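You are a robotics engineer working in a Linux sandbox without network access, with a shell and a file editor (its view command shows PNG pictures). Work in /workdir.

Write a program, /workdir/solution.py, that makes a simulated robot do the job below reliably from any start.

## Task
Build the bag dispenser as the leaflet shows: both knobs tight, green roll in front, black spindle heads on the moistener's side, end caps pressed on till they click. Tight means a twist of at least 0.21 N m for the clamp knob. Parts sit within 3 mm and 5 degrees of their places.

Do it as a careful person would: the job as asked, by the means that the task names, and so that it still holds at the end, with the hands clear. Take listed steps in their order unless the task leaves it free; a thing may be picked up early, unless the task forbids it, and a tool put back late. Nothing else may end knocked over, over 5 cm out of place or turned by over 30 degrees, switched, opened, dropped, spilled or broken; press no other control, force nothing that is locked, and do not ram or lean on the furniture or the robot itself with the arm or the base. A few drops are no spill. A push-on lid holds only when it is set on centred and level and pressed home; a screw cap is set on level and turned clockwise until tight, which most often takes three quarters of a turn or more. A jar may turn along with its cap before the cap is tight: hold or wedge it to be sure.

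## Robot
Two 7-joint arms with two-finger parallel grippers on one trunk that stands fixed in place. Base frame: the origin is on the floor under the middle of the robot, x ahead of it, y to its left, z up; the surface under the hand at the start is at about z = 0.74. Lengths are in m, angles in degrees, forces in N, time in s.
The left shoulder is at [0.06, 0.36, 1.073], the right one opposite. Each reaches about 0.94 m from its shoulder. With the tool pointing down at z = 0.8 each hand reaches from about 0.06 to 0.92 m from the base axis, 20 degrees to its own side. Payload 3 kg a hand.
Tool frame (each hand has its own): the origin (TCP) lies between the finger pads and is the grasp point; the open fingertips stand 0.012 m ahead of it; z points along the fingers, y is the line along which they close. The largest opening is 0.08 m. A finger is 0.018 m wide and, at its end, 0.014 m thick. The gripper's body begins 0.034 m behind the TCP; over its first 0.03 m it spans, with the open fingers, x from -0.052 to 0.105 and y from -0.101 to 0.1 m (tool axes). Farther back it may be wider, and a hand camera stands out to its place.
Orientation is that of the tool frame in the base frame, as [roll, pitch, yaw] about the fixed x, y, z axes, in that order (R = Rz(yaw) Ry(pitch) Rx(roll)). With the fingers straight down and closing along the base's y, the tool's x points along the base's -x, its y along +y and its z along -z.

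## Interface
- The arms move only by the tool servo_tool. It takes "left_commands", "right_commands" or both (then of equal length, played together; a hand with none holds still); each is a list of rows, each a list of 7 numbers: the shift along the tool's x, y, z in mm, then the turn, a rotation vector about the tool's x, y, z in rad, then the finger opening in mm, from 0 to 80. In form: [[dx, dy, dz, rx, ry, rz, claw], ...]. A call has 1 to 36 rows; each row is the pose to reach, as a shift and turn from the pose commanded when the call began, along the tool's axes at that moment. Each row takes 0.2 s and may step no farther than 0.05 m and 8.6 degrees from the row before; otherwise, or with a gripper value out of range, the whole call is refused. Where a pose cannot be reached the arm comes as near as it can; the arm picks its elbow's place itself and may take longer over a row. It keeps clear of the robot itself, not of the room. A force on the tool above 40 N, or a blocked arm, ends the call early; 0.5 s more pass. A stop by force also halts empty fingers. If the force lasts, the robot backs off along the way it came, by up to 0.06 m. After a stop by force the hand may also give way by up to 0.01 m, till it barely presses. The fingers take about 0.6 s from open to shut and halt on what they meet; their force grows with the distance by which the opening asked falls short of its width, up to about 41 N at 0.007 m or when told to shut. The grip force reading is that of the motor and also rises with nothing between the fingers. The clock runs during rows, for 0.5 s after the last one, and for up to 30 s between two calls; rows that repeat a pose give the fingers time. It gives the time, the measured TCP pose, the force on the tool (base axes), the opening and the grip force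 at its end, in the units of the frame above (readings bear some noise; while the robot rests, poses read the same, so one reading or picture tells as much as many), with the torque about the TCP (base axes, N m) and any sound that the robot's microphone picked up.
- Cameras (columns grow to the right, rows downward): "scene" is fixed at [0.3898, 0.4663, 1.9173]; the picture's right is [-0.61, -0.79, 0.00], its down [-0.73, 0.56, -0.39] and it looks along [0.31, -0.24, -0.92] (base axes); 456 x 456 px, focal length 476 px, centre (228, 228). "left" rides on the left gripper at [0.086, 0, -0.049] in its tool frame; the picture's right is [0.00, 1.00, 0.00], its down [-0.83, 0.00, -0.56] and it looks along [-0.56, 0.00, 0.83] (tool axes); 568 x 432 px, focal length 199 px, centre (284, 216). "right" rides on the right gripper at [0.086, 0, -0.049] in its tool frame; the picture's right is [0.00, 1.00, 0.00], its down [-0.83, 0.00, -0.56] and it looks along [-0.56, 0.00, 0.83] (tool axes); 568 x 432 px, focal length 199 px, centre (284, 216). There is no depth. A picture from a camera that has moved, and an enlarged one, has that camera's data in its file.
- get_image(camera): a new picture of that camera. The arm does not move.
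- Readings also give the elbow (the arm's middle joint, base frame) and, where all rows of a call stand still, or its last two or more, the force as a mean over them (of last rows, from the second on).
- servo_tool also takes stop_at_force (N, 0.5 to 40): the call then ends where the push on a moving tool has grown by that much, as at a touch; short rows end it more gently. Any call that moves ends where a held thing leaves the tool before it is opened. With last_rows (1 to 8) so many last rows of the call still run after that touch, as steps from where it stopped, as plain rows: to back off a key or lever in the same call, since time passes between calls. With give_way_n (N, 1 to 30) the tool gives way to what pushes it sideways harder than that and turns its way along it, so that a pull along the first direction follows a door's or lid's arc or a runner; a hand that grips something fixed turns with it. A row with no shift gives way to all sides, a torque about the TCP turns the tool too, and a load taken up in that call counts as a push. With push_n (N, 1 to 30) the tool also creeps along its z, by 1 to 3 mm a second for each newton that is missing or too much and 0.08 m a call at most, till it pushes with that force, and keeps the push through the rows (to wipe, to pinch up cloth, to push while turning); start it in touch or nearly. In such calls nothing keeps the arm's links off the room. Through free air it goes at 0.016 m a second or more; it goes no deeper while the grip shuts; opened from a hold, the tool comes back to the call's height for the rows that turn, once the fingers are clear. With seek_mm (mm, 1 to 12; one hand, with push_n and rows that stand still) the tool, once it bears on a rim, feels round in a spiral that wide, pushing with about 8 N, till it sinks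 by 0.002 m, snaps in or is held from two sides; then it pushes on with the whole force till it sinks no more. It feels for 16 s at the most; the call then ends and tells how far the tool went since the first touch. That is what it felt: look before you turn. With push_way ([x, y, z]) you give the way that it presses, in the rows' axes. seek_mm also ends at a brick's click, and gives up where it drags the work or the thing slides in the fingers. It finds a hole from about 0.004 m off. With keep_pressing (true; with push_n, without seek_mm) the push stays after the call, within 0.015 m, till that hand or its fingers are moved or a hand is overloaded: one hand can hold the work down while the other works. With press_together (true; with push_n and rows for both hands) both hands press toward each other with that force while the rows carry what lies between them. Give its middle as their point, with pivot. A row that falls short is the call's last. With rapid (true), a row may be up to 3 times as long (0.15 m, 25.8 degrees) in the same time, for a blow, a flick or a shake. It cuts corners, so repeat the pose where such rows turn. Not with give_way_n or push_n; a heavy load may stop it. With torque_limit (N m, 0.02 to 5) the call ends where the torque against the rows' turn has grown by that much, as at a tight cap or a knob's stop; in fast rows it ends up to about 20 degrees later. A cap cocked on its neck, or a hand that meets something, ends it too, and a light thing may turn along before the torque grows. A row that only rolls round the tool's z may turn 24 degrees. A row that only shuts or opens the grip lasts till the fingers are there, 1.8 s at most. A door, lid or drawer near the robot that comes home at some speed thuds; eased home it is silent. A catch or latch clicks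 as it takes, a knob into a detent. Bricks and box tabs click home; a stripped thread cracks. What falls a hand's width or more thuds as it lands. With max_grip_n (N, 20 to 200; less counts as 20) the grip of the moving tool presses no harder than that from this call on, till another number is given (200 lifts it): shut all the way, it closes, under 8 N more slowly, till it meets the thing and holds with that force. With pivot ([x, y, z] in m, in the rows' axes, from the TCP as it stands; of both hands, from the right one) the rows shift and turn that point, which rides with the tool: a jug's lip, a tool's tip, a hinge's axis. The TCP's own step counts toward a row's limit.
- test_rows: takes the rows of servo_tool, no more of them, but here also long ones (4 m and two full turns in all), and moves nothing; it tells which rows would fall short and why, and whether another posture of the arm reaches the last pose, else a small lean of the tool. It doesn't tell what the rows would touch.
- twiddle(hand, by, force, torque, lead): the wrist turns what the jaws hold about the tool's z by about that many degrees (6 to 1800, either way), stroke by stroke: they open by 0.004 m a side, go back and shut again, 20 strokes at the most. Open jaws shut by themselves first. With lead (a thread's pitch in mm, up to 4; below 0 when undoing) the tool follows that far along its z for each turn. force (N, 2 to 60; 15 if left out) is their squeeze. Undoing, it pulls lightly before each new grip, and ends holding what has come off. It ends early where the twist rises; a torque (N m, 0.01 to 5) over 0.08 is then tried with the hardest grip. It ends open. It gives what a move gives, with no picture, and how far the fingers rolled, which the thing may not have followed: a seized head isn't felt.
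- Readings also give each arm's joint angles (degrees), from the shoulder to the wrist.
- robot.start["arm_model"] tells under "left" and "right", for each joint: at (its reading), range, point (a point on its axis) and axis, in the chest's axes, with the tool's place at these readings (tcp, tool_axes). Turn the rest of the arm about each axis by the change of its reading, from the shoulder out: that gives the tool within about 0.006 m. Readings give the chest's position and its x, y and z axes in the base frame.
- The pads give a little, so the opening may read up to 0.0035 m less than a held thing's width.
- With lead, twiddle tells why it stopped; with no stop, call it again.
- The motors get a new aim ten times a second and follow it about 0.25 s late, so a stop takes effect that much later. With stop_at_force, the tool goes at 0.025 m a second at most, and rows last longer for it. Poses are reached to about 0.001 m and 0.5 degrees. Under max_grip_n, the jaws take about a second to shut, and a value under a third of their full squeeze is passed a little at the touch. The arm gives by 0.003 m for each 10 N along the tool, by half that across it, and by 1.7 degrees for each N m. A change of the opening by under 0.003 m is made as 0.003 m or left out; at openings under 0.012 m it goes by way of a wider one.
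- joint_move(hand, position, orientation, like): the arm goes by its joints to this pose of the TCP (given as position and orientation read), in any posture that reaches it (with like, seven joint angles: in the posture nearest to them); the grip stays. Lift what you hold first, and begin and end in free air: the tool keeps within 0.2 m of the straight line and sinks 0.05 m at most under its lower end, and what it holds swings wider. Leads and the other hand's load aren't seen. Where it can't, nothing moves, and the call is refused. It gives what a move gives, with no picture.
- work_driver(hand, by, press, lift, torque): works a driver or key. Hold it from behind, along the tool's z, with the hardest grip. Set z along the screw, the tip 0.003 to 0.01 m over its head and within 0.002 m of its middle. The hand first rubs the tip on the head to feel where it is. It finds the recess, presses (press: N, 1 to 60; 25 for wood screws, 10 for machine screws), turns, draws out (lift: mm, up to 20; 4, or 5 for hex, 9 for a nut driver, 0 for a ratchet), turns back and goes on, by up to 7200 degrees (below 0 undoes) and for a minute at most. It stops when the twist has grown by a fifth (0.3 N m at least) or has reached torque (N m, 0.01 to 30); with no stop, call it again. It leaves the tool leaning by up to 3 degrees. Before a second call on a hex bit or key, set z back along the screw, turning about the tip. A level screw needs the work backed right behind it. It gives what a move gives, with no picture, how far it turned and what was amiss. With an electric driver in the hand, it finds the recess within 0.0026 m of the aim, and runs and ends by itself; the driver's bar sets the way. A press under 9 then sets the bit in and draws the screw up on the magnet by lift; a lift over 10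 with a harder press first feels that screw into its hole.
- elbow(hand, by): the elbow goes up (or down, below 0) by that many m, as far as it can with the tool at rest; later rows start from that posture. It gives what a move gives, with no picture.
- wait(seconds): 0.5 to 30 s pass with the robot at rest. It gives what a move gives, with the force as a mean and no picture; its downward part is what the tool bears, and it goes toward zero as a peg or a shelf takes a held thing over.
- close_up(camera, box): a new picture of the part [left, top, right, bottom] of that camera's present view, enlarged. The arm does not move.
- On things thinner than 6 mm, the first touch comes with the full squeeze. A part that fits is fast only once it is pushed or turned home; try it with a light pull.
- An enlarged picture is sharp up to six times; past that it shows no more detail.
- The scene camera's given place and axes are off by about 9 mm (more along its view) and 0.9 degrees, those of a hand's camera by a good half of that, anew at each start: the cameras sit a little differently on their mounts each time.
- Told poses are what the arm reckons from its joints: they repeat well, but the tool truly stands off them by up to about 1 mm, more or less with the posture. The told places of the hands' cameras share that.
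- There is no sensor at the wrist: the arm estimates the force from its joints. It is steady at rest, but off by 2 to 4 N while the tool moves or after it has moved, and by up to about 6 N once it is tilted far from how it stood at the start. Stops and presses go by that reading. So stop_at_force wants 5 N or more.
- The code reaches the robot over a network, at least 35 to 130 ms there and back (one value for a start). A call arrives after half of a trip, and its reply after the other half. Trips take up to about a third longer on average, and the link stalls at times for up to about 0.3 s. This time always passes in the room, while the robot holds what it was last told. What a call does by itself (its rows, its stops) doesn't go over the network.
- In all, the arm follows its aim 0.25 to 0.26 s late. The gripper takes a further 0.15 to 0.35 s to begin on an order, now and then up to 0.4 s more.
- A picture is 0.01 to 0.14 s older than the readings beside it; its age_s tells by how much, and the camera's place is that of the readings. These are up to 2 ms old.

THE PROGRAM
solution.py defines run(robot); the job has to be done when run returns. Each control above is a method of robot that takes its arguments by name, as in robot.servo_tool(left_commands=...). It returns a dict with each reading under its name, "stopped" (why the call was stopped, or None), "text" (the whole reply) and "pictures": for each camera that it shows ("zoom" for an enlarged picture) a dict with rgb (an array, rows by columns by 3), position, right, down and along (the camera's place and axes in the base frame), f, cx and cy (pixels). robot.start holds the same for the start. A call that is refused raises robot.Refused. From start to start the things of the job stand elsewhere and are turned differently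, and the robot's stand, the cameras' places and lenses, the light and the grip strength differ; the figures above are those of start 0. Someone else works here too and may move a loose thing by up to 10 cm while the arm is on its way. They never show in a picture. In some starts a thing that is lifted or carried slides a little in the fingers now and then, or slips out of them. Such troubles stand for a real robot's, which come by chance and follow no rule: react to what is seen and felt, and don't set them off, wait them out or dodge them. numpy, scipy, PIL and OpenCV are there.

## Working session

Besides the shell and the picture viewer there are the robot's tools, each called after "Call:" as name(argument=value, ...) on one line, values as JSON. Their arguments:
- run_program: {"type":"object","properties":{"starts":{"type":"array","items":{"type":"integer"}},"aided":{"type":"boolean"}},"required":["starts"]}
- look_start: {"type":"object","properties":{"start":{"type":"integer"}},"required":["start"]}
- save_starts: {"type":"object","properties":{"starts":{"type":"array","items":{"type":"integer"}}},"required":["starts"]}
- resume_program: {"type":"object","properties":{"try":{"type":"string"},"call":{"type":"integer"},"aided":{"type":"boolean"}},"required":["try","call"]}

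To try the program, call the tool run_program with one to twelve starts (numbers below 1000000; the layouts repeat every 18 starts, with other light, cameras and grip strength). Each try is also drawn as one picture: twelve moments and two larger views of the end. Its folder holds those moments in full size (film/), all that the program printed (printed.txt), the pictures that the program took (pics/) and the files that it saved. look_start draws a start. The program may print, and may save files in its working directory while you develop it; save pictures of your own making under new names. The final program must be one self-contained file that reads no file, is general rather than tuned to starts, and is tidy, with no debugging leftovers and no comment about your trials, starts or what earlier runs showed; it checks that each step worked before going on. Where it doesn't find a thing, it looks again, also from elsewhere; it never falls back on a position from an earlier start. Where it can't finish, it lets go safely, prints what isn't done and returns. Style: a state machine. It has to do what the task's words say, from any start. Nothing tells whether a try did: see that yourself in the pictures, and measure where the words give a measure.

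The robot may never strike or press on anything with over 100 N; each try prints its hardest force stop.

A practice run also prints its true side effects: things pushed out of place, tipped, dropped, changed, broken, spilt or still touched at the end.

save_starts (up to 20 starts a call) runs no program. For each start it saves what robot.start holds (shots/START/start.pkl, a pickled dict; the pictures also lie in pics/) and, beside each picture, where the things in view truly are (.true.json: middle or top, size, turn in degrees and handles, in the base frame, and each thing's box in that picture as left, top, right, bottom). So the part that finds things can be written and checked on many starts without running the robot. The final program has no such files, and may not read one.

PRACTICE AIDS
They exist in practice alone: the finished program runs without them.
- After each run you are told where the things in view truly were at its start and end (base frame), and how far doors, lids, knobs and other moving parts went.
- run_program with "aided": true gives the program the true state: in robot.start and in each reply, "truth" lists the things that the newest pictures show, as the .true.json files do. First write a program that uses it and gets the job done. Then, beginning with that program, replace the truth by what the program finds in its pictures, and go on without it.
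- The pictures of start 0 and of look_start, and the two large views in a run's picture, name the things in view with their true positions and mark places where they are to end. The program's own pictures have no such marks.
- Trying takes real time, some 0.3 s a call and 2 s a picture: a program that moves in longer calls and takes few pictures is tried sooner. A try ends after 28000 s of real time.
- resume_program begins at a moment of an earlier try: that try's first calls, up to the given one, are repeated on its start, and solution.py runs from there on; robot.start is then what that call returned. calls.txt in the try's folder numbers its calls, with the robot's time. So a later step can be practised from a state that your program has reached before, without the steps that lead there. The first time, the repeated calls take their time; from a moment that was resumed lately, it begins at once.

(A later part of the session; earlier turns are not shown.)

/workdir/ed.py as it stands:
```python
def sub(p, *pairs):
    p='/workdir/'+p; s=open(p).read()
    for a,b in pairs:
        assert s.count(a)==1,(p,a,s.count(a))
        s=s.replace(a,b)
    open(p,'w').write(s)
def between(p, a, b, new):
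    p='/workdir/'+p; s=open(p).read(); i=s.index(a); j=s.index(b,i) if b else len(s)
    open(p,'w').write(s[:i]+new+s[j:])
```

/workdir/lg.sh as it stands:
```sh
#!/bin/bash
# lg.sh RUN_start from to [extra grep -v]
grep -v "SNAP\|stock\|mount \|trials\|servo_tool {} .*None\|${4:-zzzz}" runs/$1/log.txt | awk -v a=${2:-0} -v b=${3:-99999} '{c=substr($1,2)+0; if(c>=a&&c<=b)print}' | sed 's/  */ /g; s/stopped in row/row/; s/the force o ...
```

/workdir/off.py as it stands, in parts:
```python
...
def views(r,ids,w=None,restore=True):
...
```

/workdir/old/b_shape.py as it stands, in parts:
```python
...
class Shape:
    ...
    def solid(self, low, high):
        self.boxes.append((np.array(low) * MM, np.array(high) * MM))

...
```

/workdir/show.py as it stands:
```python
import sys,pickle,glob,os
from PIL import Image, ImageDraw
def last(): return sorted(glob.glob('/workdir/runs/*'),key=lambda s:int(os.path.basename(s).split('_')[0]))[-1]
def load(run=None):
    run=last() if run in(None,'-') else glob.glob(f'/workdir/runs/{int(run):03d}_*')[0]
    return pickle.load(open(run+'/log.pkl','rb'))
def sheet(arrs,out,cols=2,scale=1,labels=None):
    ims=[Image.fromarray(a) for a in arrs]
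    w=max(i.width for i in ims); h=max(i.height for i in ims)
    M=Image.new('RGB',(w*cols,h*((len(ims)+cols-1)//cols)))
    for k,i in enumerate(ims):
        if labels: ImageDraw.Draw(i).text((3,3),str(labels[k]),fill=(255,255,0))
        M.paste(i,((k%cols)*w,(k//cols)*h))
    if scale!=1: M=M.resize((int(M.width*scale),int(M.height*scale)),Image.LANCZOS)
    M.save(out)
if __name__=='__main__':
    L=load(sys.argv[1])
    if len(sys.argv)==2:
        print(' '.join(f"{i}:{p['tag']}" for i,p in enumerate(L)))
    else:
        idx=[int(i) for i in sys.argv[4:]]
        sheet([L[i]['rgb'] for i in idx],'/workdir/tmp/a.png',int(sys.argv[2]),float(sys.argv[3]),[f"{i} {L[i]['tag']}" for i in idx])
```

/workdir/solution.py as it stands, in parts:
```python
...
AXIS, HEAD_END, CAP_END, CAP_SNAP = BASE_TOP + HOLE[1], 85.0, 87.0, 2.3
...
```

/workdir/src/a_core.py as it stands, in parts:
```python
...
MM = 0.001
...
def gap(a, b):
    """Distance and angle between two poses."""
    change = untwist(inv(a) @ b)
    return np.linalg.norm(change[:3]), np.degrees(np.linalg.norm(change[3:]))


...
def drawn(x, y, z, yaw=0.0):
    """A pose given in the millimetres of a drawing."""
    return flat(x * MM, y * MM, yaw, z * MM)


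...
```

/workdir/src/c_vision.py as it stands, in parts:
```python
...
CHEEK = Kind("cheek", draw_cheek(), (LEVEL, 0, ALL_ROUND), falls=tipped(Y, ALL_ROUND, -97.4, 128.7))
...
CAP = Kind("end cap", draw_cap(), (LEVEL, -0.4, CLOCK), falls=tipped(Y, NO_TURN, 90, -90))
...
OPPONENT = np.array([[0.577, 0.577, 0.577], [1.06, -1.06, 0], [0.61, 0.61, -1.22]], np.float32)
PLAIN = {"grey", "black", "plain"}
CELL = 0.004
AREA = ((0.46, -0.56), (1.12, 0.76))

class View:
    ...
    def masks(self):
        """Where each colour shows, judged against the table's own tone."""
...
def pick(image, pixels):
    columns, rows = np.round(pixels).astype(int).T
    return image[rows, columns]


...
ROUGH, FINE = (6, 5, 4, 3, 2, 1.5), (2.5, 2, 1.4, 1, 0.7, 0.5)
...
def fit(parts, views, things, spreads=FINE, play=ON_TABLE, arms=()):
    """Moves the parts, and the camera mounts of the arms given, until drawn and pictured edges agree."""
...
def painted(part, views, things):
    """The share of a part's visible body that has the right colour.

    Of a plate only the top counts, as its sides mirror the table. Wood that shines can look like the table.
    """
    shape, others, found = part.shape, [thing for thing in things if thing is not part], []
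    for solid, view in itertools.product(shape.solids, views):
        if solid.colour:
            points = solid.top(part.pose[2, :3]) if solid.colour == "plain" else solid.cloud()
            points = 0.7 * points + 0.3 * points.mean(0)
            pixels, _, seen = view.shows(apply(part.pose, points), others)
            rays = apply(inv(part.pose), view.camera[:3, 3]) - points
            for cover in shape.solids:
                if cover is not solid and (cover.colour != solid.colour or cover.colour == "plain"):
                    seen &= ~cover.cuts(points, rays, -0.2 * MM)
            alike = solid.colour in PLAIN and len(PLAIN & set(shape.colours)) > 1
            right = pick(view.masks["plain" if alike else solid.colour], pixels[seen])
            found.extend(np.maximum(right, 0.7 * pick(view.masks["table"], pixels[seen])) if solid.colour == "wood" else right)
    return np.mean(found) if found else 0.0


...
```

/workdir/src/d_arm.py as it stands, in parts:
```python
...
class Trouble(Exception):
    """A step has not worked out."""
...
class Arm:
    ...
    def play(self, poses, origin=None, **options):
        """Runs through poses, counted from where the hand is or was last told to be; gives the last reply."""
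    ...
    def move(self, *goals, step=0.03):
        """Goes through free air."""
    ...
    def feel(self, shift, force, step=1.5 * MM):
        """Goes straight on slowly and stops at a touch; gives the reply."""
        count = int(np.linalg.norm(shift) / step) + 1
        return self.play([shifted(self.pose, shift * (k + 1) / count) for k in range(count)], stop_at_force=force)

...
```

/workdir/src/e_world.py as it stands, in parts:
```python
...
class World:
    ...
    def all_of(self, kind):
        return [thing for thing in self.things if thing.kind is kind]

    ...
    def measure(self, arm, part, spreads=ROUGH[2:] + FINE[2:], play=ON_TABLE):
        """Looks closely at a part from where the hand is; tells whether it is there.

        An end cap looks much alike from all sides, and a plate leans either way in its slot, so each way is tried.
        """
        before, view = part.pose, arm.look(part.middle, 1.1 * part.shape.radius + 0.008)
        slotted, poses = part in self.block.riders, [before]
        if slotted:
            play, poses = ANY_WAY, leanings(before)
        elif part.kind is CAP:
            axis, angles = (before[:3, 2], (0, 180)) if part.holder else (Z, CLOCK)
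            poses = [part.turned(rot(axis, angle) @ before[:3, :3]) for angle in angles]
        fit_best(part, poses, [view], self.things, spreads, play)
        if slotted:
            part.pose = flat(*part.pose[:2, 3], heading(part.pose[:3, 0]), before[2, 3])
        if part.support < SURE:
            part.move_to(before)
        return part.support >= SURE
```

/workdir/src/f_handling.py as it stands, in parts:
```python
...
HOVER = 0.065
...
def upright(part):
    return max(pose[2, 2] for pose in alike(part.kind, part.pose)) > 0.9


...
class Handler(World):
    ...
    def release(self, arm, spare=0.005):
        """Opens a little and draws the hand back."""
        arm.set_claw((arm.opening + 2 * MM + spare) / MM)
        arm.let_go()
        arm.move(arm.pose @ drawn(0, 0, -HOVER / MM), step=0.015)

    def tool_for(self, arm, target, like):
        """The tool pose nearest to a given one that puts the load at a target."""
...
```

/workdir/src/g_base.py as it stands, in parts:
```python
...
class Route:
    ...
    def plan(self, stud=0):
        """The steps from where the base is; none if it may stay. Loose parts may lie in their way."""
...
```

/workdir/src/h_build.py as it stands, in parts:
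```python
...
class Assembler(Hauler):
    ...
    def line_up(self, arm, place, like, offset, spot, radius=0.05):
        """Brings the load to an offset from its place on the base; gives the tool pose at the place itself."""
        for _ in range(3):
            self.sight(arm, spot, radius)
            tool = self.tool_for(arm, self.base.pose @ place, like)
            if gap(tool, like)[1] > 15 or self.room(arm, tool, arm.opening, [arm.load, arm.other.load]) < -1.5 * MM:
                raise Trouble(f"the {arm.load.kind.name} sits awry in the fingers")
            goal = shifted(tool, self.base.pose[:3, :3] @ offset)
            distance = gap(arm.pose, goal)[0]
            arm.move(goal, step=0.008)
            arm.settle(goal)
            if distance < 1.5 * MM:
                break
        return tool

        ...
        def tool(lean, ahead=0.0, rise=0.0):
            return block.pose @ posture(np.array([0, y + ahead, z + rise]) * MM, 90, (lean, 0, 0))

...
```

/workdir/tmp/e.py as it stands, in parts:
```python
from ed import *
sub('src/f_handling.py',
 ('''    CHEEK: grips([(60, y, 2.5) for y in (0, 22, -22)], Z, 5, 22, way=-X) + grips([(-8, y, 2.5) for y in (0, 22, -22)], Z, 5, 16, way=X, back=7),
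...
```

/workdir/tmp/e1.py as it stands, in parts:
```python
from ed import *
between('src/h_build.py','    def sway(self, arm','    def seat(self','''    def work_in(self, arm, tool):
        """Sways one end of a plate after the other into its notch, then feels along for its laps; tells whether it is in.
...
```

```bash
cd /workdir && W=150 ./lg.sh 053_start108 655 730 "STATE"; echo; W=150 ./lg.sh 053_start114 70 92 STATE; echo;  W=150 ./lg.sh 053_start108 110 121 STATE
```

```text
[658 1542s v192] sight base 0.68 [0.76 -0.51 0.35] [-0.01 -0.02 0.51]
[660 1546s v192] right servo_tool {'stop_at_force': 6} [699.4 -3.5 798.8] [-179.8 -0.1 -91.3] F [-1.1 -2.6 -0.7] M [0.24 -0.25 0. ] w 0.0 30.6 | row 7
[660 1546s v192] SLIP end cap row 17 (left hand): the held thing left the tool; the commanded pose is now the measured one 0.0 [652.7 376. 815.6] [-0.
[660 1546s v192] TROUBLE CAPS the end cap has slipped in the fingers
[689 1627s v203] examine end cap 0.73 [707.9 444.5 750. ] [-69. -88.8 69. ]
[689 1627s v203] take end cap left [704.9 446.2 759.1] [-180. 30. 150.] [701.8 442.7 760.4] [180. -40. 88.6]
[691 1636s v204] measure left end cap 0.84 [0. -0.28 -1. ] [-150. -0. -0.]
[691 1636s v204] take end cap left [705.9 445.9 759.1] [180. 30. 150.] [701.8 442.7 760.4] [180. -40. 88.6]
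[693 1638s v205] measure left end cap 0.9 [0. -0.3 -0.23] [-150. -0. -0.]
[693 1638s v205] take end cap left [705.5 446.1 759.1] [180. 30. 150.] [701.8 442.7 760.4] [180. -40. 88.6]
[695 1640s v206] measure left end cap 0.89 [0. 0.21 -0.12] [30. 0. 0.]
[695 1640s v206] TROUBLE CAPS the end cap is not where it was thought to be
[699 1650s v206] left joint_move {'hand': 'left', 'position': [0.5997, 0.5206, 1.0007], 'orientation': [179.7, 0.09999999999999377, -179.8999999999999
[722 1712s v217] examine end cap 0.79 [708. 444.6 750.2] [-47.9 -89.3 47.9]
[722 1712s v217] take end cap left [705. 446.3 759.1] [-180. 30. 150.] [701.8 442.7 760.4] [-180. -40. 88.6]
[724 1722s v218] measure left end cap 0.82 [0. -0.44 -0.68] [90. 0. 0.]
[724 1722s v218] take end cap left [705.7 445.9 759.1] [-180. 30. 150.] [701.8 442.7 760.4] [-180. -40. 88.6]
[726 1724s v219] measure left end cap 0.87 [0. -0.04 -0.18] [60. 0. 0.]
[726 1724s v219] take end cap left [705.7 446.1 759.1] [180. 30. 150.] [701.8 442.7 760.4] [-180. -40. 88.6]
[728 1726s v220] measure left end cap 0.84 [0. 0.03 0.07] [-90. 0. -0.]
[728 1726s v220] TROUBLE CAPS the end cap is not where it was thought to be

[70 142s v22] measure left cheek held 0.41 [0.13 3.35 1.16] [1.8 0.03 0.09]
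[74 151s v24] sight base 0.65 [0.31 -1.07 0.18] [-0.02 0.05 0.35] cheek 0.63 [-0.05 -0.22 0.12] [0.33 -0.06 0.02]
[80 156s v26] sight base 0.64 [-0.14 0.02 -0.08] [-0.01 0.05 -0.06] cheek 0.58 [-0. -0.04 0. ] [-0.02 0.03 -0.02]
[85 164s v26] left servo_tool {'stop_at_force': 8} [690.9 115. 822.7] [-179.7 22.9 -0.1] F [-2.1 -0.9 5.1] M [0.23 -0.04 0.05] w 4.9 44.0 | None {}
[85 164s v26] short [-0.03 0.1 0.21]
[89 168s v28] sight base 0.81 [0.4 0.2 0.25] [-0.09 -0.08 -0.17] cheek 0.26 [-0.15 0.04 0.05] [-0.12 0.03 0.05]
[89 168s v28] TROUBLE CHEEKS the cheek is not where it was thought to be
[91 172s v28] missed [-0.92 -0.12 10.9 ] [0. 0. 0.] chest axes: [[1.0, 0.0, 0.0], [0.0, 1.0, 0.0], [0.0, 0.0, 1.0]]
[92 172s v28] missed [-1.91 -0.53 8.82] [0. 0. 0.] chest axes: [[1.0, 0.0, 0.0], [0.0, 1.0, 0.0], [0.0, 0.0, 1.0]]
[92 172s v28] TROUBLE RECOVER the left hand did not get there: out of reach

[111 222s v31] measure left base 0.82 [0.32 -0.59 0. ] [0. 0. 0.07]
[114 228s v31] haul 4 (1, 0) left 90 0.0 [-4.2 13.7 0.6] 7.5 [662. -22.4 766.9] [-180. 0.2 179.7]
[116 232s v31] missed [1.37 -6.01 0.89] [0. 0. 0.] chest axes: [[1.0, 0.0, 0.0], [0.0, 1.0, 0.0], [0.0, 0.0, 1.0]]
[118 233s v32] measure left base 0.94 [-4.47 1.04 -0. ] [0. 0. 0.1]
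[118 233s v32] take cheek right [838.3 -104. 815. ] [-180. 12. -139.3] [661.7 30.2 823. ] [180. 12. 179.9]
[121 245s v33] measure right cheek 0.01 [0. 0. 0.] [0. 0. 0.]
[121 245s v33] TROUBLE CHEEKS the cheek is not where it was thought to be
```

```bash
cd /workdir && python3 off.py 53.114 2 1 26 27 && cat off.py | head -60
```

```text
# offline helpers: exec the sources, load logged views
import glob,os,sys,pickle,json,types
exec(''.join(open(f).read() for f in sorted(glob.glob('/workdir/src/*.py'))))
exec(open('/workdir/dev/hooks.py').read())
from show import sheet
TOP=[c for c in list(globals().values()) if isinstance(c,type) and issubclass(c,World)][-1]
def rundir(r):
    if r in(None,'-'):return sorted(glob.glob('/workdir/runs/*'),key=lambda s:int(os.path.basename(s).split('_')[0]))[-1]
    r=str(r).split('.')
    return sorted(glob.glob(f'/workdir/runs/{int(r[0]):03d}_*'+(f'start{r[1]}' if r[1:] else '')))[0]
def fake(start=0):
    rb=types.SimpleNamespace(start=pickle.load(open(f'/workdir/shots/{start}/start.pkl','rb')));return TOP(rb)
def views(r,ids,w=None,restore=True):
    w=w or fake();out=[]
    for i in ids:
        d=pickle.load(open(f'{rundir(r)}/v/{i:03d}.pkl','rb'));a=getattr(w,d['name']);a.pose=d['tool'];a.opening=d['opening']
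        if restore:
            a.mount=d['mount'];a.table_tone=d['tone'];w.things=[Part(KINDS[n],p) for n,p,h in d['things']]
            for t,(n,p,h) in zip(w.things,d['things']):t.holder=h and getattr(w,h)
        v=View(a,dict(rgb=d['rgb'],f=d['f'],cx=d['c'][0]+.5,cy=d['c'][1]+.5));v.id=i;out.append(v)
    return w,out
def draw(v,things,r=10):
    im=v.rgb.copy()
    for t in things:
        p=apply(t.pose,t.shape.seen_from(apply(inv(t.pose),v.camera[:3,3]))[0]);px,_,ok=v.shows(p,things)
        for u in px[ok]:cv2.circle(im,(int(u[0]*16),int(u[1]*16)),r,(255,0,255),-1,cv2.LINE_AA,4)
    return im
def over(vs,things,cols=2,scale=1,out='/workdir/tmp/a.png'):sheet([draw(v,things) for v in vs],out,cols,scale,[v.id for v in vs])
def truth(s):
    T={}
    for c in ['scene','left','right']:
        for t in json.load(open(f'/workdir/shots/{s%18}/pics/000_{c}.true.json'))['things']:T[(t['name'],tuple(t['centre']))]=t
    return list(T.values())
if __name__=='__main__':
    # off.py RUN cols scale [raw] ids..  : logged views with the model as it stood when each was taken
    raw='raw' in sys.argv;ids=[int(a) for a in sys.argv[4:] if a!='raw'];ims=[]
    for i in ids:
        w,(v,)=views(sys.argv[1],[i]);ims.append(v.rgb if raw else draw(v,w.things))
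    sheet(ims,'/workdir/tmp/a.png',int(sys.argv[2]),float(sys.argv[3]),ids)
COL=dict(table=(90,60,40),grey=(220,220,220),black=(60,60,160),wood=(200,170,90),green=(0,200,0),blue=(0,200,255),red=(255,0,0),orange=(255,140,0))
def maskim(v):
    im=np.zeros_like(v.rgb)
    for k,c in COL.items():im[v.masks[k]]=c
    im[~v.past_hand]//=3
    return im
def true_world(s):
    w=fake(s%18);w.top=TableTop(.552,-.5,.65)
    for t in truth(s):
        n,c,y=t['name'],t['centre'],t['yaw'];F=flat(c[0],c[1],y)
        k={'dispenser base':(BASE,drawn(0,0,0)),'dispenser cheek':(CHEEK,drawn(-28.5,0,0)),'clamp knob':(KNOB,drawn(0,0,0)),'roll spindle':(SPINDLE,drawn(0,-63,26,90) if np.cos(np.radians(y))>0 else drawn(0,63,26,-90)),
           'red produce roll':(RED_ROLL,drawn(0,0,25.8,90)),'green produce roll':(GREEN_ROLL,drawn(0,0,25.8,90)),'finger moistener':(MOISTENER,drawn(0,0,0)),'end cap':(CAP,drawn(0,0,11.2,90)),
           'spindle rest':(REST,drawn(0,0,0)),'tongue bar':(FULL_BLOCK,drawn(0,28,0))}.get(n)
        if k:w.things.append(Part(k[0],F@k[1]))
    w.things.append(Part(LEAFLET,flat(.96,-.05,0)@LEAFLET.rests[0][0]))
    w.base=w.all_of(BASE)[0]
    if w.all_of(FULL_BLOCK):
        n=len(w.things);w.unpack(Part(REST,np.eye(4)),w.all_of(FULL_BLOCK)[0]);w.things=w.things[:-3]
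    return w
```

View /workdir/tmp/a.png

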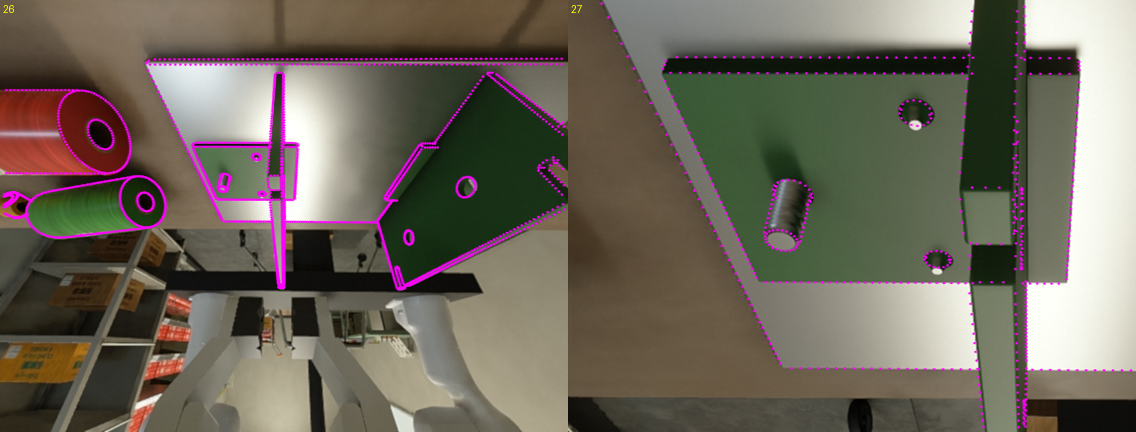

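```bash
cd /workdir && cat > /tmp/t.py <<'EOF'
from off import *
w,vs=views('53.114',[26,27])
v=vs[1];t=v.tones-v.arm.table_tone
for n,(x,y) in dict(footL=(130,120),footM=(280,170),footR=(380,170),footRR=(480,170),top=(420,215),top2=(430,360),base=(300,330),base2=(150,30),glare=(540,200),side=(405,100)).items():
    p=t[y,x];print(n,np.round([p[0]-p[1],p[1]-p[2],p.mean()],2),v.rgb[y,x])
c=min(w.all_of(CHEEK),key=lambda c:np.linalg.norm(c.middle-vs[0].tool[:3,3]))
print(painted(c,vs,w.things),painted(c,vs[:1],w.things),painted(c,vs[1:],w.things))
EOF
PYTHONPATH=. python3 /tmp/t.py; grep -ah "sight\|measure" runs/0{41,44,45,48,53}*/log.txt | python3 -c "
import sys,re,collections,numpy as np
S=collections.defaultdict(list)
for l in sys.stdin:
    for m in re.finditer(r'(base|cheek|knob|spindle|red roll|green roll|end cap|tongue bar|notice plate|moistener|plate block) +(held)? *(\d\.\d+)',l): S[m[1],'sight' in l].append(float(m[3]))
for k,v in sorted(S.items()):
    v=np.sort(v);print(k,len(v),v[v>.1][:8],np.median(v))
"
```

```text
('base', False) 349 [0.34 0.36 0.36 0.4  0.4  0.41 0.41 0.42] 0.76
('base', True) 931 [0.41 0.43 0.44 0.45 0.46 0.47 0.49 0.5 ] 0.74
('cheek', False) 69 [0.35 0.41 0.44 0.44 0.47 0.52 0.53 0.53] 0.77
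('cheek', True) 92 [0.26 0.47 0.5  0.55 0.57 0.57 0.58 0.6 ] 0.8200000000000001
('end cap', False) 122 [0.41 0.67 0.69 0.69 0.71 0.72 0.72 0.73] 0.84
('end cap', True) 109 [0.75 0.79 0.79 0.8  0.8  0.8  0.81 0.81] 0.85
('green roll', False) 28 [0.4  0.4  0.41 0.45 0.46 0.47 0.47 0.48] 0.525
('green roll', True) 66 [0.47 0.48 0.48 0.48 0.5  0.53 0.53 0.54] 0.645
('knob', False) 82 [0.23 0.25 0.26 0.26 0.28 0.3  0.34 0.34] 0.74
('knob', True) 333 [0.56 0.57 0.58 0.58 0.6  0.6  0.61 0.61] 0.71
('moistener', False) 18 [0.34 0.43 0.44 0.5  0.52 0.52 0.54 0.54] 0.56
('moistener', True) 24 [0.33 0.34 0.42 0.44 0.47 0.47 0.48 0.48] 0.545
('notice plate', False) 67 [0.14 0.67 0.67 0.7  0.71 0.73 0.74 0.75] 0.85
('notice plate', True) 71 [0.74 0.74 0.75 0.76 0.76 0.77 0.77 0.78] 0.89
('plate block', False) 37 [0.54 0.55 0.55 0.59 0.6  0.63 0.67 0.7 ] 0.87
('red roll', False) 53 [0.19 0.37 0.37 0.41 0.42 0.42 0.43 0.43] 0.54
('red roll', True) 74 [0.44 0.49 0.49 0.5  0.5  0.5  0.51 0.51] 0.69
('spindle', False) 101 [0.3  0.37 0.41 0.44 0.46 0.48 0.48 0.49] 0.69
('spindle', True) 76 [0.38 0.51 0.68 0.69 0.7  0.73 0.75 0.8 ] 0.87
('tongue bar', False) 22 [0.43 0.5  0.54 0.54 0.65 0.65 0.69 0.7 ] 0.725
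('tongue bar', True) 32 [0.55 0.57 0.59 0.65 0.67 0.68 0.68 0.7 ] 0.78Traceback (most recent call last):
  File "/tmp/t.py", line 1, in <module>
    from off import *
  File "/workdir/off.py", line 3, in <module>
    exec(''.join(open(f).read() for f in sorted(glob.glob('/workdir/src/*.py'))))
    ~~~~^^^^^^^^^^^^^^^^^^^^^^^^^^^^^^^^^^^^^^^^^^^^^^^^^^^^^^^^^^^^^^^^^^^^^^^^^
  File "<string>", line 14, in <module>
ModuleNotFoundError: No module named 'cv2'
```

```bash
cd /workdir && cp /tmp/t.py t15.py && python3 t15.py;  grep -a "measure.*\(knob.* 0\.2\|red roll.* 0\.1\|notice.* 0\.1\)" runs/0{41,44,45,48,53}*/log.txt | cut -c1-120
```

```text
footL [-0.53  0.2  -0.21] [59 88 53]
footM [-0.36  0.05 -0.02] [77 96 68]
footR [-0.22 -0.07  0.15] [ 97 105  84]
footRR [-0.17 -0.11  0.23] [108 110  91]
top [-0.23 -0.07  0.28] [111 121  96]
top2 [-0.19 -0.11  0.39] [125 130 108]
base [-0.12 -0.2   0.64] [164 160 146]
base2 [-0.17 -0.26  0.47] [131 134 130]
glare [-0.15 -0.25  1.07] [244 245 235]
side [-0.64  0.39 -1.1 ] [22 38 18]
0.31263858093126384 0.22574626865671643 0.43989071038251365
runs/041_start47/log.txt:[311 834s v89]    measure left red roll  0.37 [-0.84  0.12  0.  ] [ 0.    0.   -0.62]
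runs/041_start47/log.txt:[318 844s v90]    measure left red roll held 0.74 [0.71 0.09 1.28] [0.03 0.04 0.14]
runs/041_start48/log.txt:[115 208s v34]    measure right knob held 0.68 [0.12 0.5  0.36] [-0.79  0.2   0.  ]
runs/041_start48/log.txt:[226 564s v68]    measure left knob  0.82 [ 0.23 -1.59  0.  ] [0. 0. 0.]
runs/041_start48/log.txt:[319 847s v92]    measure left red roll  0.41 [ 0.16 -0.07  0.  ] [0.   0.   0.47]
runs/041_start49/log.txt:[432 1038s v116]    measure left red roll held 0.68 [-0.05 -0.5   0.18] [-0.13 -0.03 -0.16]
runs/045_start90/log.txt:[199 351s v54]    measure right knob held 0.23 [0. 0. 0.] [0. 0. 0.]
runs/045_start90/log.txt:[201 353s v55]    measure right knob held 0.25 [0. 0. 0.] [0. 0. 0.]
runs/045_start90/log.txt:[250 466s v72]    measure right knob held 0.26 [0. 0. 0.] [0. 0. 0.]
runs/045_start90/log.txt:[252 467s v73]    measure right knob held 0.26 [0. 0. 0.] [0. 0. 0.]
runs/045_start90/log.txt:[329 648s v100]    measure right knob held 0.28 [0. 0. 0.] [0. 0. 0.]
runs/045_start90/log.txt:[650 1437s v190]    measure left red roll held 0.58 [-0.26 -0.08 -0.18] [-0.01 -0.25  0.1 ]
runs/045_start90/log.txt:[788 1636s v227]    measure left red roll held 0.59 [-0.15 -0.14 -0.07] [-0.02 -0.18  0.1 ]
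runs/045_start90/log.txt:[834 1724s v240]    measure left red roll held 0.57 [0.76 0.11 0.69] [ 0.03 -0.01  0.61]
runs/045_start90/log.txt:[1367 2736s v404]    measure left notice plate  0.14 [0. 0. 0.] [0. 0. 0.]
runs/045_start91/log.txt:[320 587s v84]    measure right knob held 0.69 [0.27 0.84 0.25] [-0.75  0.64  0.01]
runs/045_start91/log.txt:[507 1163s v134]    measure left red roll held 0.57 [1.13 0.41 0.12] [ 0.12 -0.28  0.14]
runs/045_start92/log.txt:[167 310s v47]    measure right knob  0.63 [0.03 0.23 0.  ] [0. 0. 0.]
runs/045_start92/log.txt:[354 893s v95]    measure left red roll  0.43 [ 0.05 -1.1   0.  ] [0.  0.  0.1]
runs/045_start92/log.txt:[610 1261s v163]    measure left notice plate  0.93 [-0.27  1.91  0.  ] [0.   0.   0.19]
runs/045_start92/log.txt:[755 1520s v205]    measure left notice plate held 0.86 [-0.18  0.01 -0.22] [-0.01  0.11  0.13]
runs/045_start92/log.txt:[849 1681s v235]    measure left notice plate held 0.83 [ 0.02 -0.03 -0.49] [-0.06 -0.04  0.15]
runs/045_start92/log.txt:[857 1693s v236]    measure left notice plate  0.92 [-0.94  0.5   0.  ] [0.   0.   0.19]
runs/045_start92/log.txt:[890 1767s v250]    measure left notice plate held 0.85 [-0.33  0.11 -0.71] [0.06 0.05 0.07]
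runs/045_start92/log.txt:[938 1839s v263]    measure left notice plate held 0.86 [ 0.18 -0.06 -0.49] [-0.09 -0.17  0.13]
runs/045_start92/log.txt:[979 1922s v278]    measure left notice plate held 0.89 [-0.35  0.11 -0.24] [0.05 0.11 0.06]
runs/045_start92/log.txt:[1027 1998s v291]    measure left notice plate held 0.85 [-0.11 -0.15 -0.1 ] [-0.12  0.14  0.09
runs/045_start92/log.txt:[1061 2070s v305]    measure left notice plate  0.97 [0.15 0.12 0.  ] [ 0.    0.   -0.24]
runs/045_start92/log.txt:[1065 2076s v306]    measure left notice plate held 0.85 [-0.37  0.18 -0.46] [0.08 0.18 0.07]
runs/048_start100/log.txt:[21 69s v9]    measure left red roll  0.59 [-0.05 -0.76  0.  ] [0.   0.   0.15]
runs/048_start100/log.txt:[28 77s v10]    measure left red roll held 0.79 [ 0.15 -0.51  0.95] [-0.   -0.27 -0.05]
runs/048_start100/log.txt:[38 89s v12]    measure left red roll  0.19 [0. 0. 0.] [0. 0. 0.]
runs/048_start100/log.txt:[421 1013s v122]    measure right knob held 0.55 [ 0.29 -0.79  1.43] [ 0.01 -0.6  -0.02]
runs/048_start100/log.txt:[620 1504s v175]    measure left red roll held 0.67 [ 0.34 -0.22  0.73] [-0.    0.14  0.47]
runs/048_start100/log.txt:[938 2014s v260]    measure left notice plate held 0.94 [ 0.11 -0.44 -0.49] [-0.3  -0.18 -0.06
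runs/048_start101/log.txt:[257 645s v78]    measure left knob held 0.89 [-1.61  1.3   1.29] [0.23 0.23 0.  ]
runs/048_start101/log.txt:[362 944s v106]    measure left red roll held 0.74 [ 0.14 -0.3   0.5 ] [-0.   -0.    0.22]
runs/053_start108/log.txt:[919 2042s v280]    measure left notice plate held 0.94 [ 0.19  0.   -0.07] [ 0.03 -0.78 -0.01
runs/053_start111/log.txt:[254 502s v66]    measure right knob held 0.72 [-0.06  0.3  -0.58] [-0.39  0.29 -0.  ]
runs/053_start111/log.txt:[345 781s v90]    measure left knob held 0.77 [0.43 0.26 0.26] [ 0.87 -0.03  0.  ]
runs/053_start111/log.txt:[438 1074s v114]    measure left red roll held 0.71 [ 0.54 -0.15  0.67] [0.   0.11 0.31]
runs/053_start112/log.txt:[238 452s v64]    measure right knob held 0.75 [ 0.06 -0.54  0.67] [-0.34  0.2   0.  ]
runs/053_start114/log.txt:[322 864s v95]    measure left red roll held 0.7 [0.18 0.17 0.62] [ 0.    0.05 -0.18]
runs/053_start114/log.txt:[731 1576s v223]    measure left notice plate  0.84 [-0.4  -0.04  0.  ] [0.   0.   0.14]
runs/053_start115/log.txt:[96 204s v28]    measure right knob held 0.67 [0.55 0.07 0.2 ] [ 0.37 -0.36  0.  ]
runs/053_start115/log.txt:[700 1484s v189]    measure left notice plate held 0.81 [-0.23  0.09 -0.65] [-0.04  0.24  0.14
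runs/053_start115/log.txt:[765 1631s v216]    measure left notice plate  0.67 [-0.27  1.75  0.  ] [0.   0.   0.19]
```

```bash
cd /workdir && PYTHONPATH=.:$PYTHONPATH python3 - <<'EOF'
from ed import *
sub('src/c_vision.py',
('Of a plate only the top counts, as its sides mirror the table. Wood that shines can look like the table.','Of a plate only the top counts, as its sides mirror the table. What shines has another colour, which counts in part.'),
('''            right = pick(view.masks["plain" if alike else solid.colour], pixels[seen])
            found.extend(np.maximum(right, 0.7 * pick(view.masks["table"], pixels[seen])) if solid.colour == "wood" else right)
''','''            sheen, share = SHEENS.get(solid.colour, (solid.colour, 0))
            found.extend(np.maximum(pick(view.masks["plain" if alike else solid.colour], pixels[seen]), share * pick(view.masks[sheen], pixels[seen])))
'''),
('PLAIN = {"grey", "black", "plain"}\n','PLAIN = {"grey", "black", "plain"}\nSHEENS = {"wood": ("table", 0.7), "green": ("grey", 0.5)}\n'))
sub('src/e_world.py',('elif part.kind is CAP:','elif part.kind is CAP and (part.holder or upright(part)):'))
sub('src/f_handling.py',('''        arm.move(arm.pose @ drawn(0, 0, -HOVER / MM), step=0.015)

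    def tool_for''','''        back = arm.pose @ drawn(0, 0, -HOVER / MM)
        arm.play(arm.between(arm.pose, back, 0.015))
        if gap(arm.pose, back)[0] > HOVER / 2:
            raise Trouble(f"the {arm.name} hand cannot draw back")

    def tool_for'''))
EOF
cat > t15.py <<'EOF'
from off import *
for r,ids in (('45.90',(53,54,71,99)),):
  for i in ids:
    w,vs=views(r,[i]);k=next(t for t in w.things if t.holder)
    fit([k],vs,w.things,ROUGH[1:]+FINE[2:]);print(i,k.kind.name,k.support,painted(k,vs,w.things))
w,vs=views('53.114',[26,27])
c=min(w.all_of(CHEEK),key=lambda c:np.linalg.norm(c.middle-vs[0].tool[:3,3]))
print(painted(c,vs,w.things))
EOF
python3 t15.py; W=150 ./lg.sh 053_start115 0 630 STATE | grep -a -B14 "does not go over"
```

```text
53 knob 0.6663602693984498 0.9305555555555556
54 knob 0.7412033443944458 0.9861111111111112
71 knob 0.6644084075140575 0.9861111111111112
99 knob 0.701027090690996 0.9861111111111112
0.593680709534368
[487 1120s v128] right servo_tool {'stop_at_force': 6} [667.5 27.1 797.8] [-179.6 -0.1 -89.1] F [-1. -1.8 -1.3] M [0.22 -0.12 -0.04] w 0.0 27.0 | row 
[490 1126s v130] sight base 0.82 [0.85 -0.62 -0.18] [-0.07 -0.01 -0.25] end cap 0.88 [-0.76 0.02 0.39] [-0. 0.37 0.1 ]
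[496 1132s v132] sight base 0.82 [-0.97 -0.33 0.24] [0.05 0. -0.94] end cap 0.85 [0.14 0. -0.03] [0. -0.14 0.05]
[502 1137s v134] sight base 0.75 [-0.02 -0.22 -0.17] [0.04 -0.01 -0.05] end cap 0.85 [-0.01 0.02 0.02] [0. -0.06 0.06]
[507 1145s v134] left servo_tool {'stop_at_force': 7} [664.2 209.2 799.4] [179.9 0.4 90. ] F [0.3 1.8 0.8] M [-0.19 0.21 0.02] w 21.6 35.2 | row 10 (l
[507 1145s v134] cap [-9.15 0.35 0.84]
[510 1147s v136] sight base 0.62 [0.01 0.04 -0.11] [0.05 -0.01 -0.03] end cap 0.86 [-0.15 0. 0.04] [-0. 0.16 0.05]
[516 1152s v138] sight base 0.76 [-0.11 -0.09 0.28] [0.04 0. -0.01] end cap 0.83 [0.13 -0. -0.02] [-0. -0.2 0. ]
[521 1160s v138] left servo_tool {'stop_at_force': 7} [663.7 208.5 799.6] [179.9 0.4 90. ] F [-0.8 0.1 1.9] M [0.03 0.01 0.03] w 21.6 35.1 | row 11 (l
[521 1160s v138] cap [-8.35 -0.17 0.57]
[524 1162s v140] sight base 0.74 [0.25 0.14 0.01] [0.07 -0.01 -0.03] end cap 0.86 [-0.01 0.01 -0.02] [0. 0. 0.01]
[530 1167s v142] sight base 0.71 [-0.2 -0.09 -0. ] [0.08 0.01 0.03] end cap 0.84 [-0. -0. 0.01] [-0. -0.01 -0.01]
[535 1175s v142] left servo_tool {'stop_at_force': 7} [664.5 207.4 799.1] [179.5 0.1 89.4] F [-1.1 0.9 -0.6] M [-0.04 -0.01 0. ] w 21.6 35.4 | row 11 
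[535 1175s v142] cap [-7.34 0.65 0.35]
[536 1177s v142] TROUBLE CAPS a cap does not go over its spindle
```

```bash
cd /workdir && python3 off.py 53.115 3 0.8 133 135 141 && W=150 ./lg.sh 053_start115 536 610 STATE | grep -a "cap\|squeeze" | head -24;  grep -ah "  cap \[" runs/0{41,44,45,48,53}*/log.txt | sed 's/.*cap//' | tr -d '\n' | sed 's/  */ /g'
```

```text
[536 1177s v142] TROUBLE CAPS a cap does not go over its spindle
[541 1190s v143] measure left end cap held 0.82 [0.47 -0.01 -0.23] [-0. -0.37 -0.01]
[549 1200s v144] measure left end cap 0.8 [1.39 0.57 0. ] [0. 0. -0.42]
[567 1242s v152] take end cap left [652.6 301.1 756.5] [180. 0. 90.4] [663.4 200.2 800.3] [180. -0. 90.9]
[569 1259s v153] measure left end cap 0.79 [0.61 0.14 0. ] [0. 0. -1.47]
[576 1268s v154] measure left end cap held 0.83 [-0.69 0.18 1.03] [0. -0.06 0.06]
[585 1283s v158] sight base 0.73 [-0.1 -1.47 0.3 ] [0.03 0.01 -1.13] end cap 0.85 [-0.7 0.02 0.39] [-0. 0.31 0.09]
[591 1289s v160] sight base 0.76 [0.02 0.1 0.14] [0.07 -0.02 -0.14] end cap 0.83 [0.16 -0.01 -0.04] [-0. -0.21 0.01]
[595 1296s v160] cap [-1.25 0.33 1.11]
[599 1300s v162] sight base 0.73 [-0.15 0.54 0.59] [0.22 -0.06 0.03] end cap 0.83 [1.51 0.35 2.3 ] [-0. 0.1 0.45]
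[599 1300s v162] left end cap [1.68 -0.01 1.99]
[606 1310s v164] squeeze 8 [0.4 6.1 0.7] [-1.5 -5.2 -0.3] [-95.74 -35.08 58.93] [96.15 -32.19 58.46]
[607 1311s v164] squeeze 14 [0. 9.9 1.1] [-1.5 -9.1 0.3] [-95.75 -34.88 58.93] [96.05 -32.29 58.46]
[608 1312s v164] squeeze 19 [-0.9 16.8 1.7] [-3.9 -16.6 2.3] [-95.85 -34.88 59.03] [95.75 -32.19 58.46]
[609 1314s v164] squeeze 23 [0.6 19.4 0.2] [-0.7 -18. 1.6] [-95.84 -35.18 59.23] [95.65 -32.29 58.46]
[610 1315s v164] squeeze 26 [-1.6 22.1 1.1] [-0.6 -22.6 1. ] [-95.05 -34.78 59.53] [95.35 -32.09 58.46]
 [-1.38 0.27 0.52] [-1.04 -0.22 0.51] [-0.76 0.18 0.05] [-1.11 -0.36 0.49] [-1.06 0.35 0.05] [-0.26 0.12 0.25] [-2.7 0.26 0.55] [-1.66 0.36 0.51] [-1.2 0.62 0.49] [-1.82 -0.16 0.63] [-1.68 -0.02 0.5 ] [-1.86 -0.34 0.51] [-0.71 -0.02 0.52] [-2.65 -0.27 0.24] [-1.46 1. 0.4 ] [-1.4 0.58 -0.09] [-1.94 -0.43 0.46] [-2.02 0.55 0.43] [-0.69 0.28 0.38] [-2.41 0.21 0.26] [-2.59 -0.01 0.07] [-0.79 -0.21 0.05] [-0.97 0.08 0.15] [-5.78 0.83 0.85] [-2.37 0.08 0.53] [-9.15 0.35 0.84] [-8.35 -0.17 0.57] [-7.34 0.65 0.35] [-1.25 0.33 1.11]
```

View /workdir/tmp/a.png

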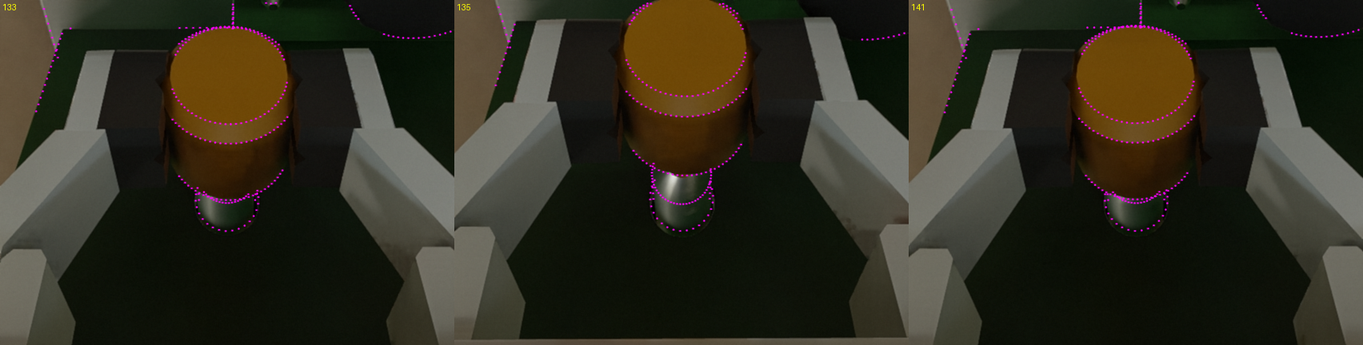

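```bash
cd /workdir && PYTHONPATH=.:$PYTHONPATH python3 - <<'EOF'
from ed import *
sub('src/h_build.py',('''        for _ in range(3):
            self.line_up(arm, place, plan.place, -0.019 * X, (-75, y, AXIS), 0.035)
            arm.feel(0.02 * along, 7)''','''        for force in (8, 12, 16):
            self.line_up(arm, place, plan.place, -0.019 * X, (-75, y, AXIS), 0.035)
            arm.feel(0.02 * along, force)'''))
EOF
(OMP_NUM_THREADS=1 python3 kin.py 0 1 2 3 4 5 6 7 8 > tmp/k1.txt 2>&1 & OMP_NUM_THREADS=1 python3 kin.py 9 10 11 12 13 14 15 16 17 > tmp/k2.txt 2>&1; wait); cat tmp/k1.txt tmp/k2.txt | cut -c1-220
```

```text
0 OK  8s sim 724 hauls 13 takes 14 {'end': 1} {'room turn_cheek': 8, 'room thread': 1} set()
1 OK  12s sim 875 hauls 28 takes 13 {} {'room turn_cheek': 8, 'room thread': 1} set()
2 OK  6s sim 691 hauls 12 takes 13 {} {'room turn_cheek': 8, 'room thread': 1} set()
3 OK  11s sim 785 hauls 20 takes 13 {} {'room turn_cheek': 8, 'room thread': 1} set()
4 OK  7s sim 686 hauls 13 takes 13 {} {'room turn_cheek': 8, 'room thread': 1} set()
5 OK  8s sim 662 hauls 7 takes 15 {'knob': 1, 'end': 1} {'room turn_cheek': 8, 'room sink': 1, 'room thread': 1} set()
6 OK  4s sim 544 hauls 2 takes 13 {} {'room turn_cheek': 8, 'room thread': 1} set()
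7 OK  5s sim 557 hauls 1 takes 13 {} {'room sink': 2, 'room turn_cheek': 8, 'room thread': 1} set()
8 OK  9s sim 765 hauls 17 takes 14 {'end': 1} {'room turn_cheek': 8, 'room thread': 1} set()
9 OK  7s sim 720 hauls 15 takes 13 {} {'room sink': 2, 'room turn_cheek': 8, 'room thread': 1} set()
10 OK  11s sim 763 hauls 16 takes 15 {'knob': 1, 'end': 1} {'room sink': 2, 'room turn_cheek': 8, 'room thread': 1} set()
11 OK  5s sim 555 hauls 1 takes 13 {} {'room turn_cheek': 8, 'room thread': 1} set()
12 OK  6s sim 589 hauls 4 takes 13 {} {'room turn_cheek': 8, 'room thread': 1} set()
13 OK  8s sim 732 hauls 15 takes 13 {} {'room turn_cheek': 8, 'room sink': 1, 'room thread': 1} set()
14 OK  14s sim 915 hauls 30 takes 13 {} {'room sink': 1, 'room turn_cheek': 8, 'room thread': 1} set()
15 OK  10s sim 707 hauls 10 takes 15 {'cheek': 1, 'knob': 1} {'room turn_cheek': 8, 'room thread': 1} set()
16 OK  8s sim 670 hauls 10 takes 14 {'red': 1} {'room turn_cheek': 8, 'room thread': 1} set()
17 OK  10s sim 674 hauls 5 takes 16 {'cheek': 1, 'red': 1, 'end': 1} {'room sink': 1, 'room turn_cheek': 8, 'room thread': 1} set()
```

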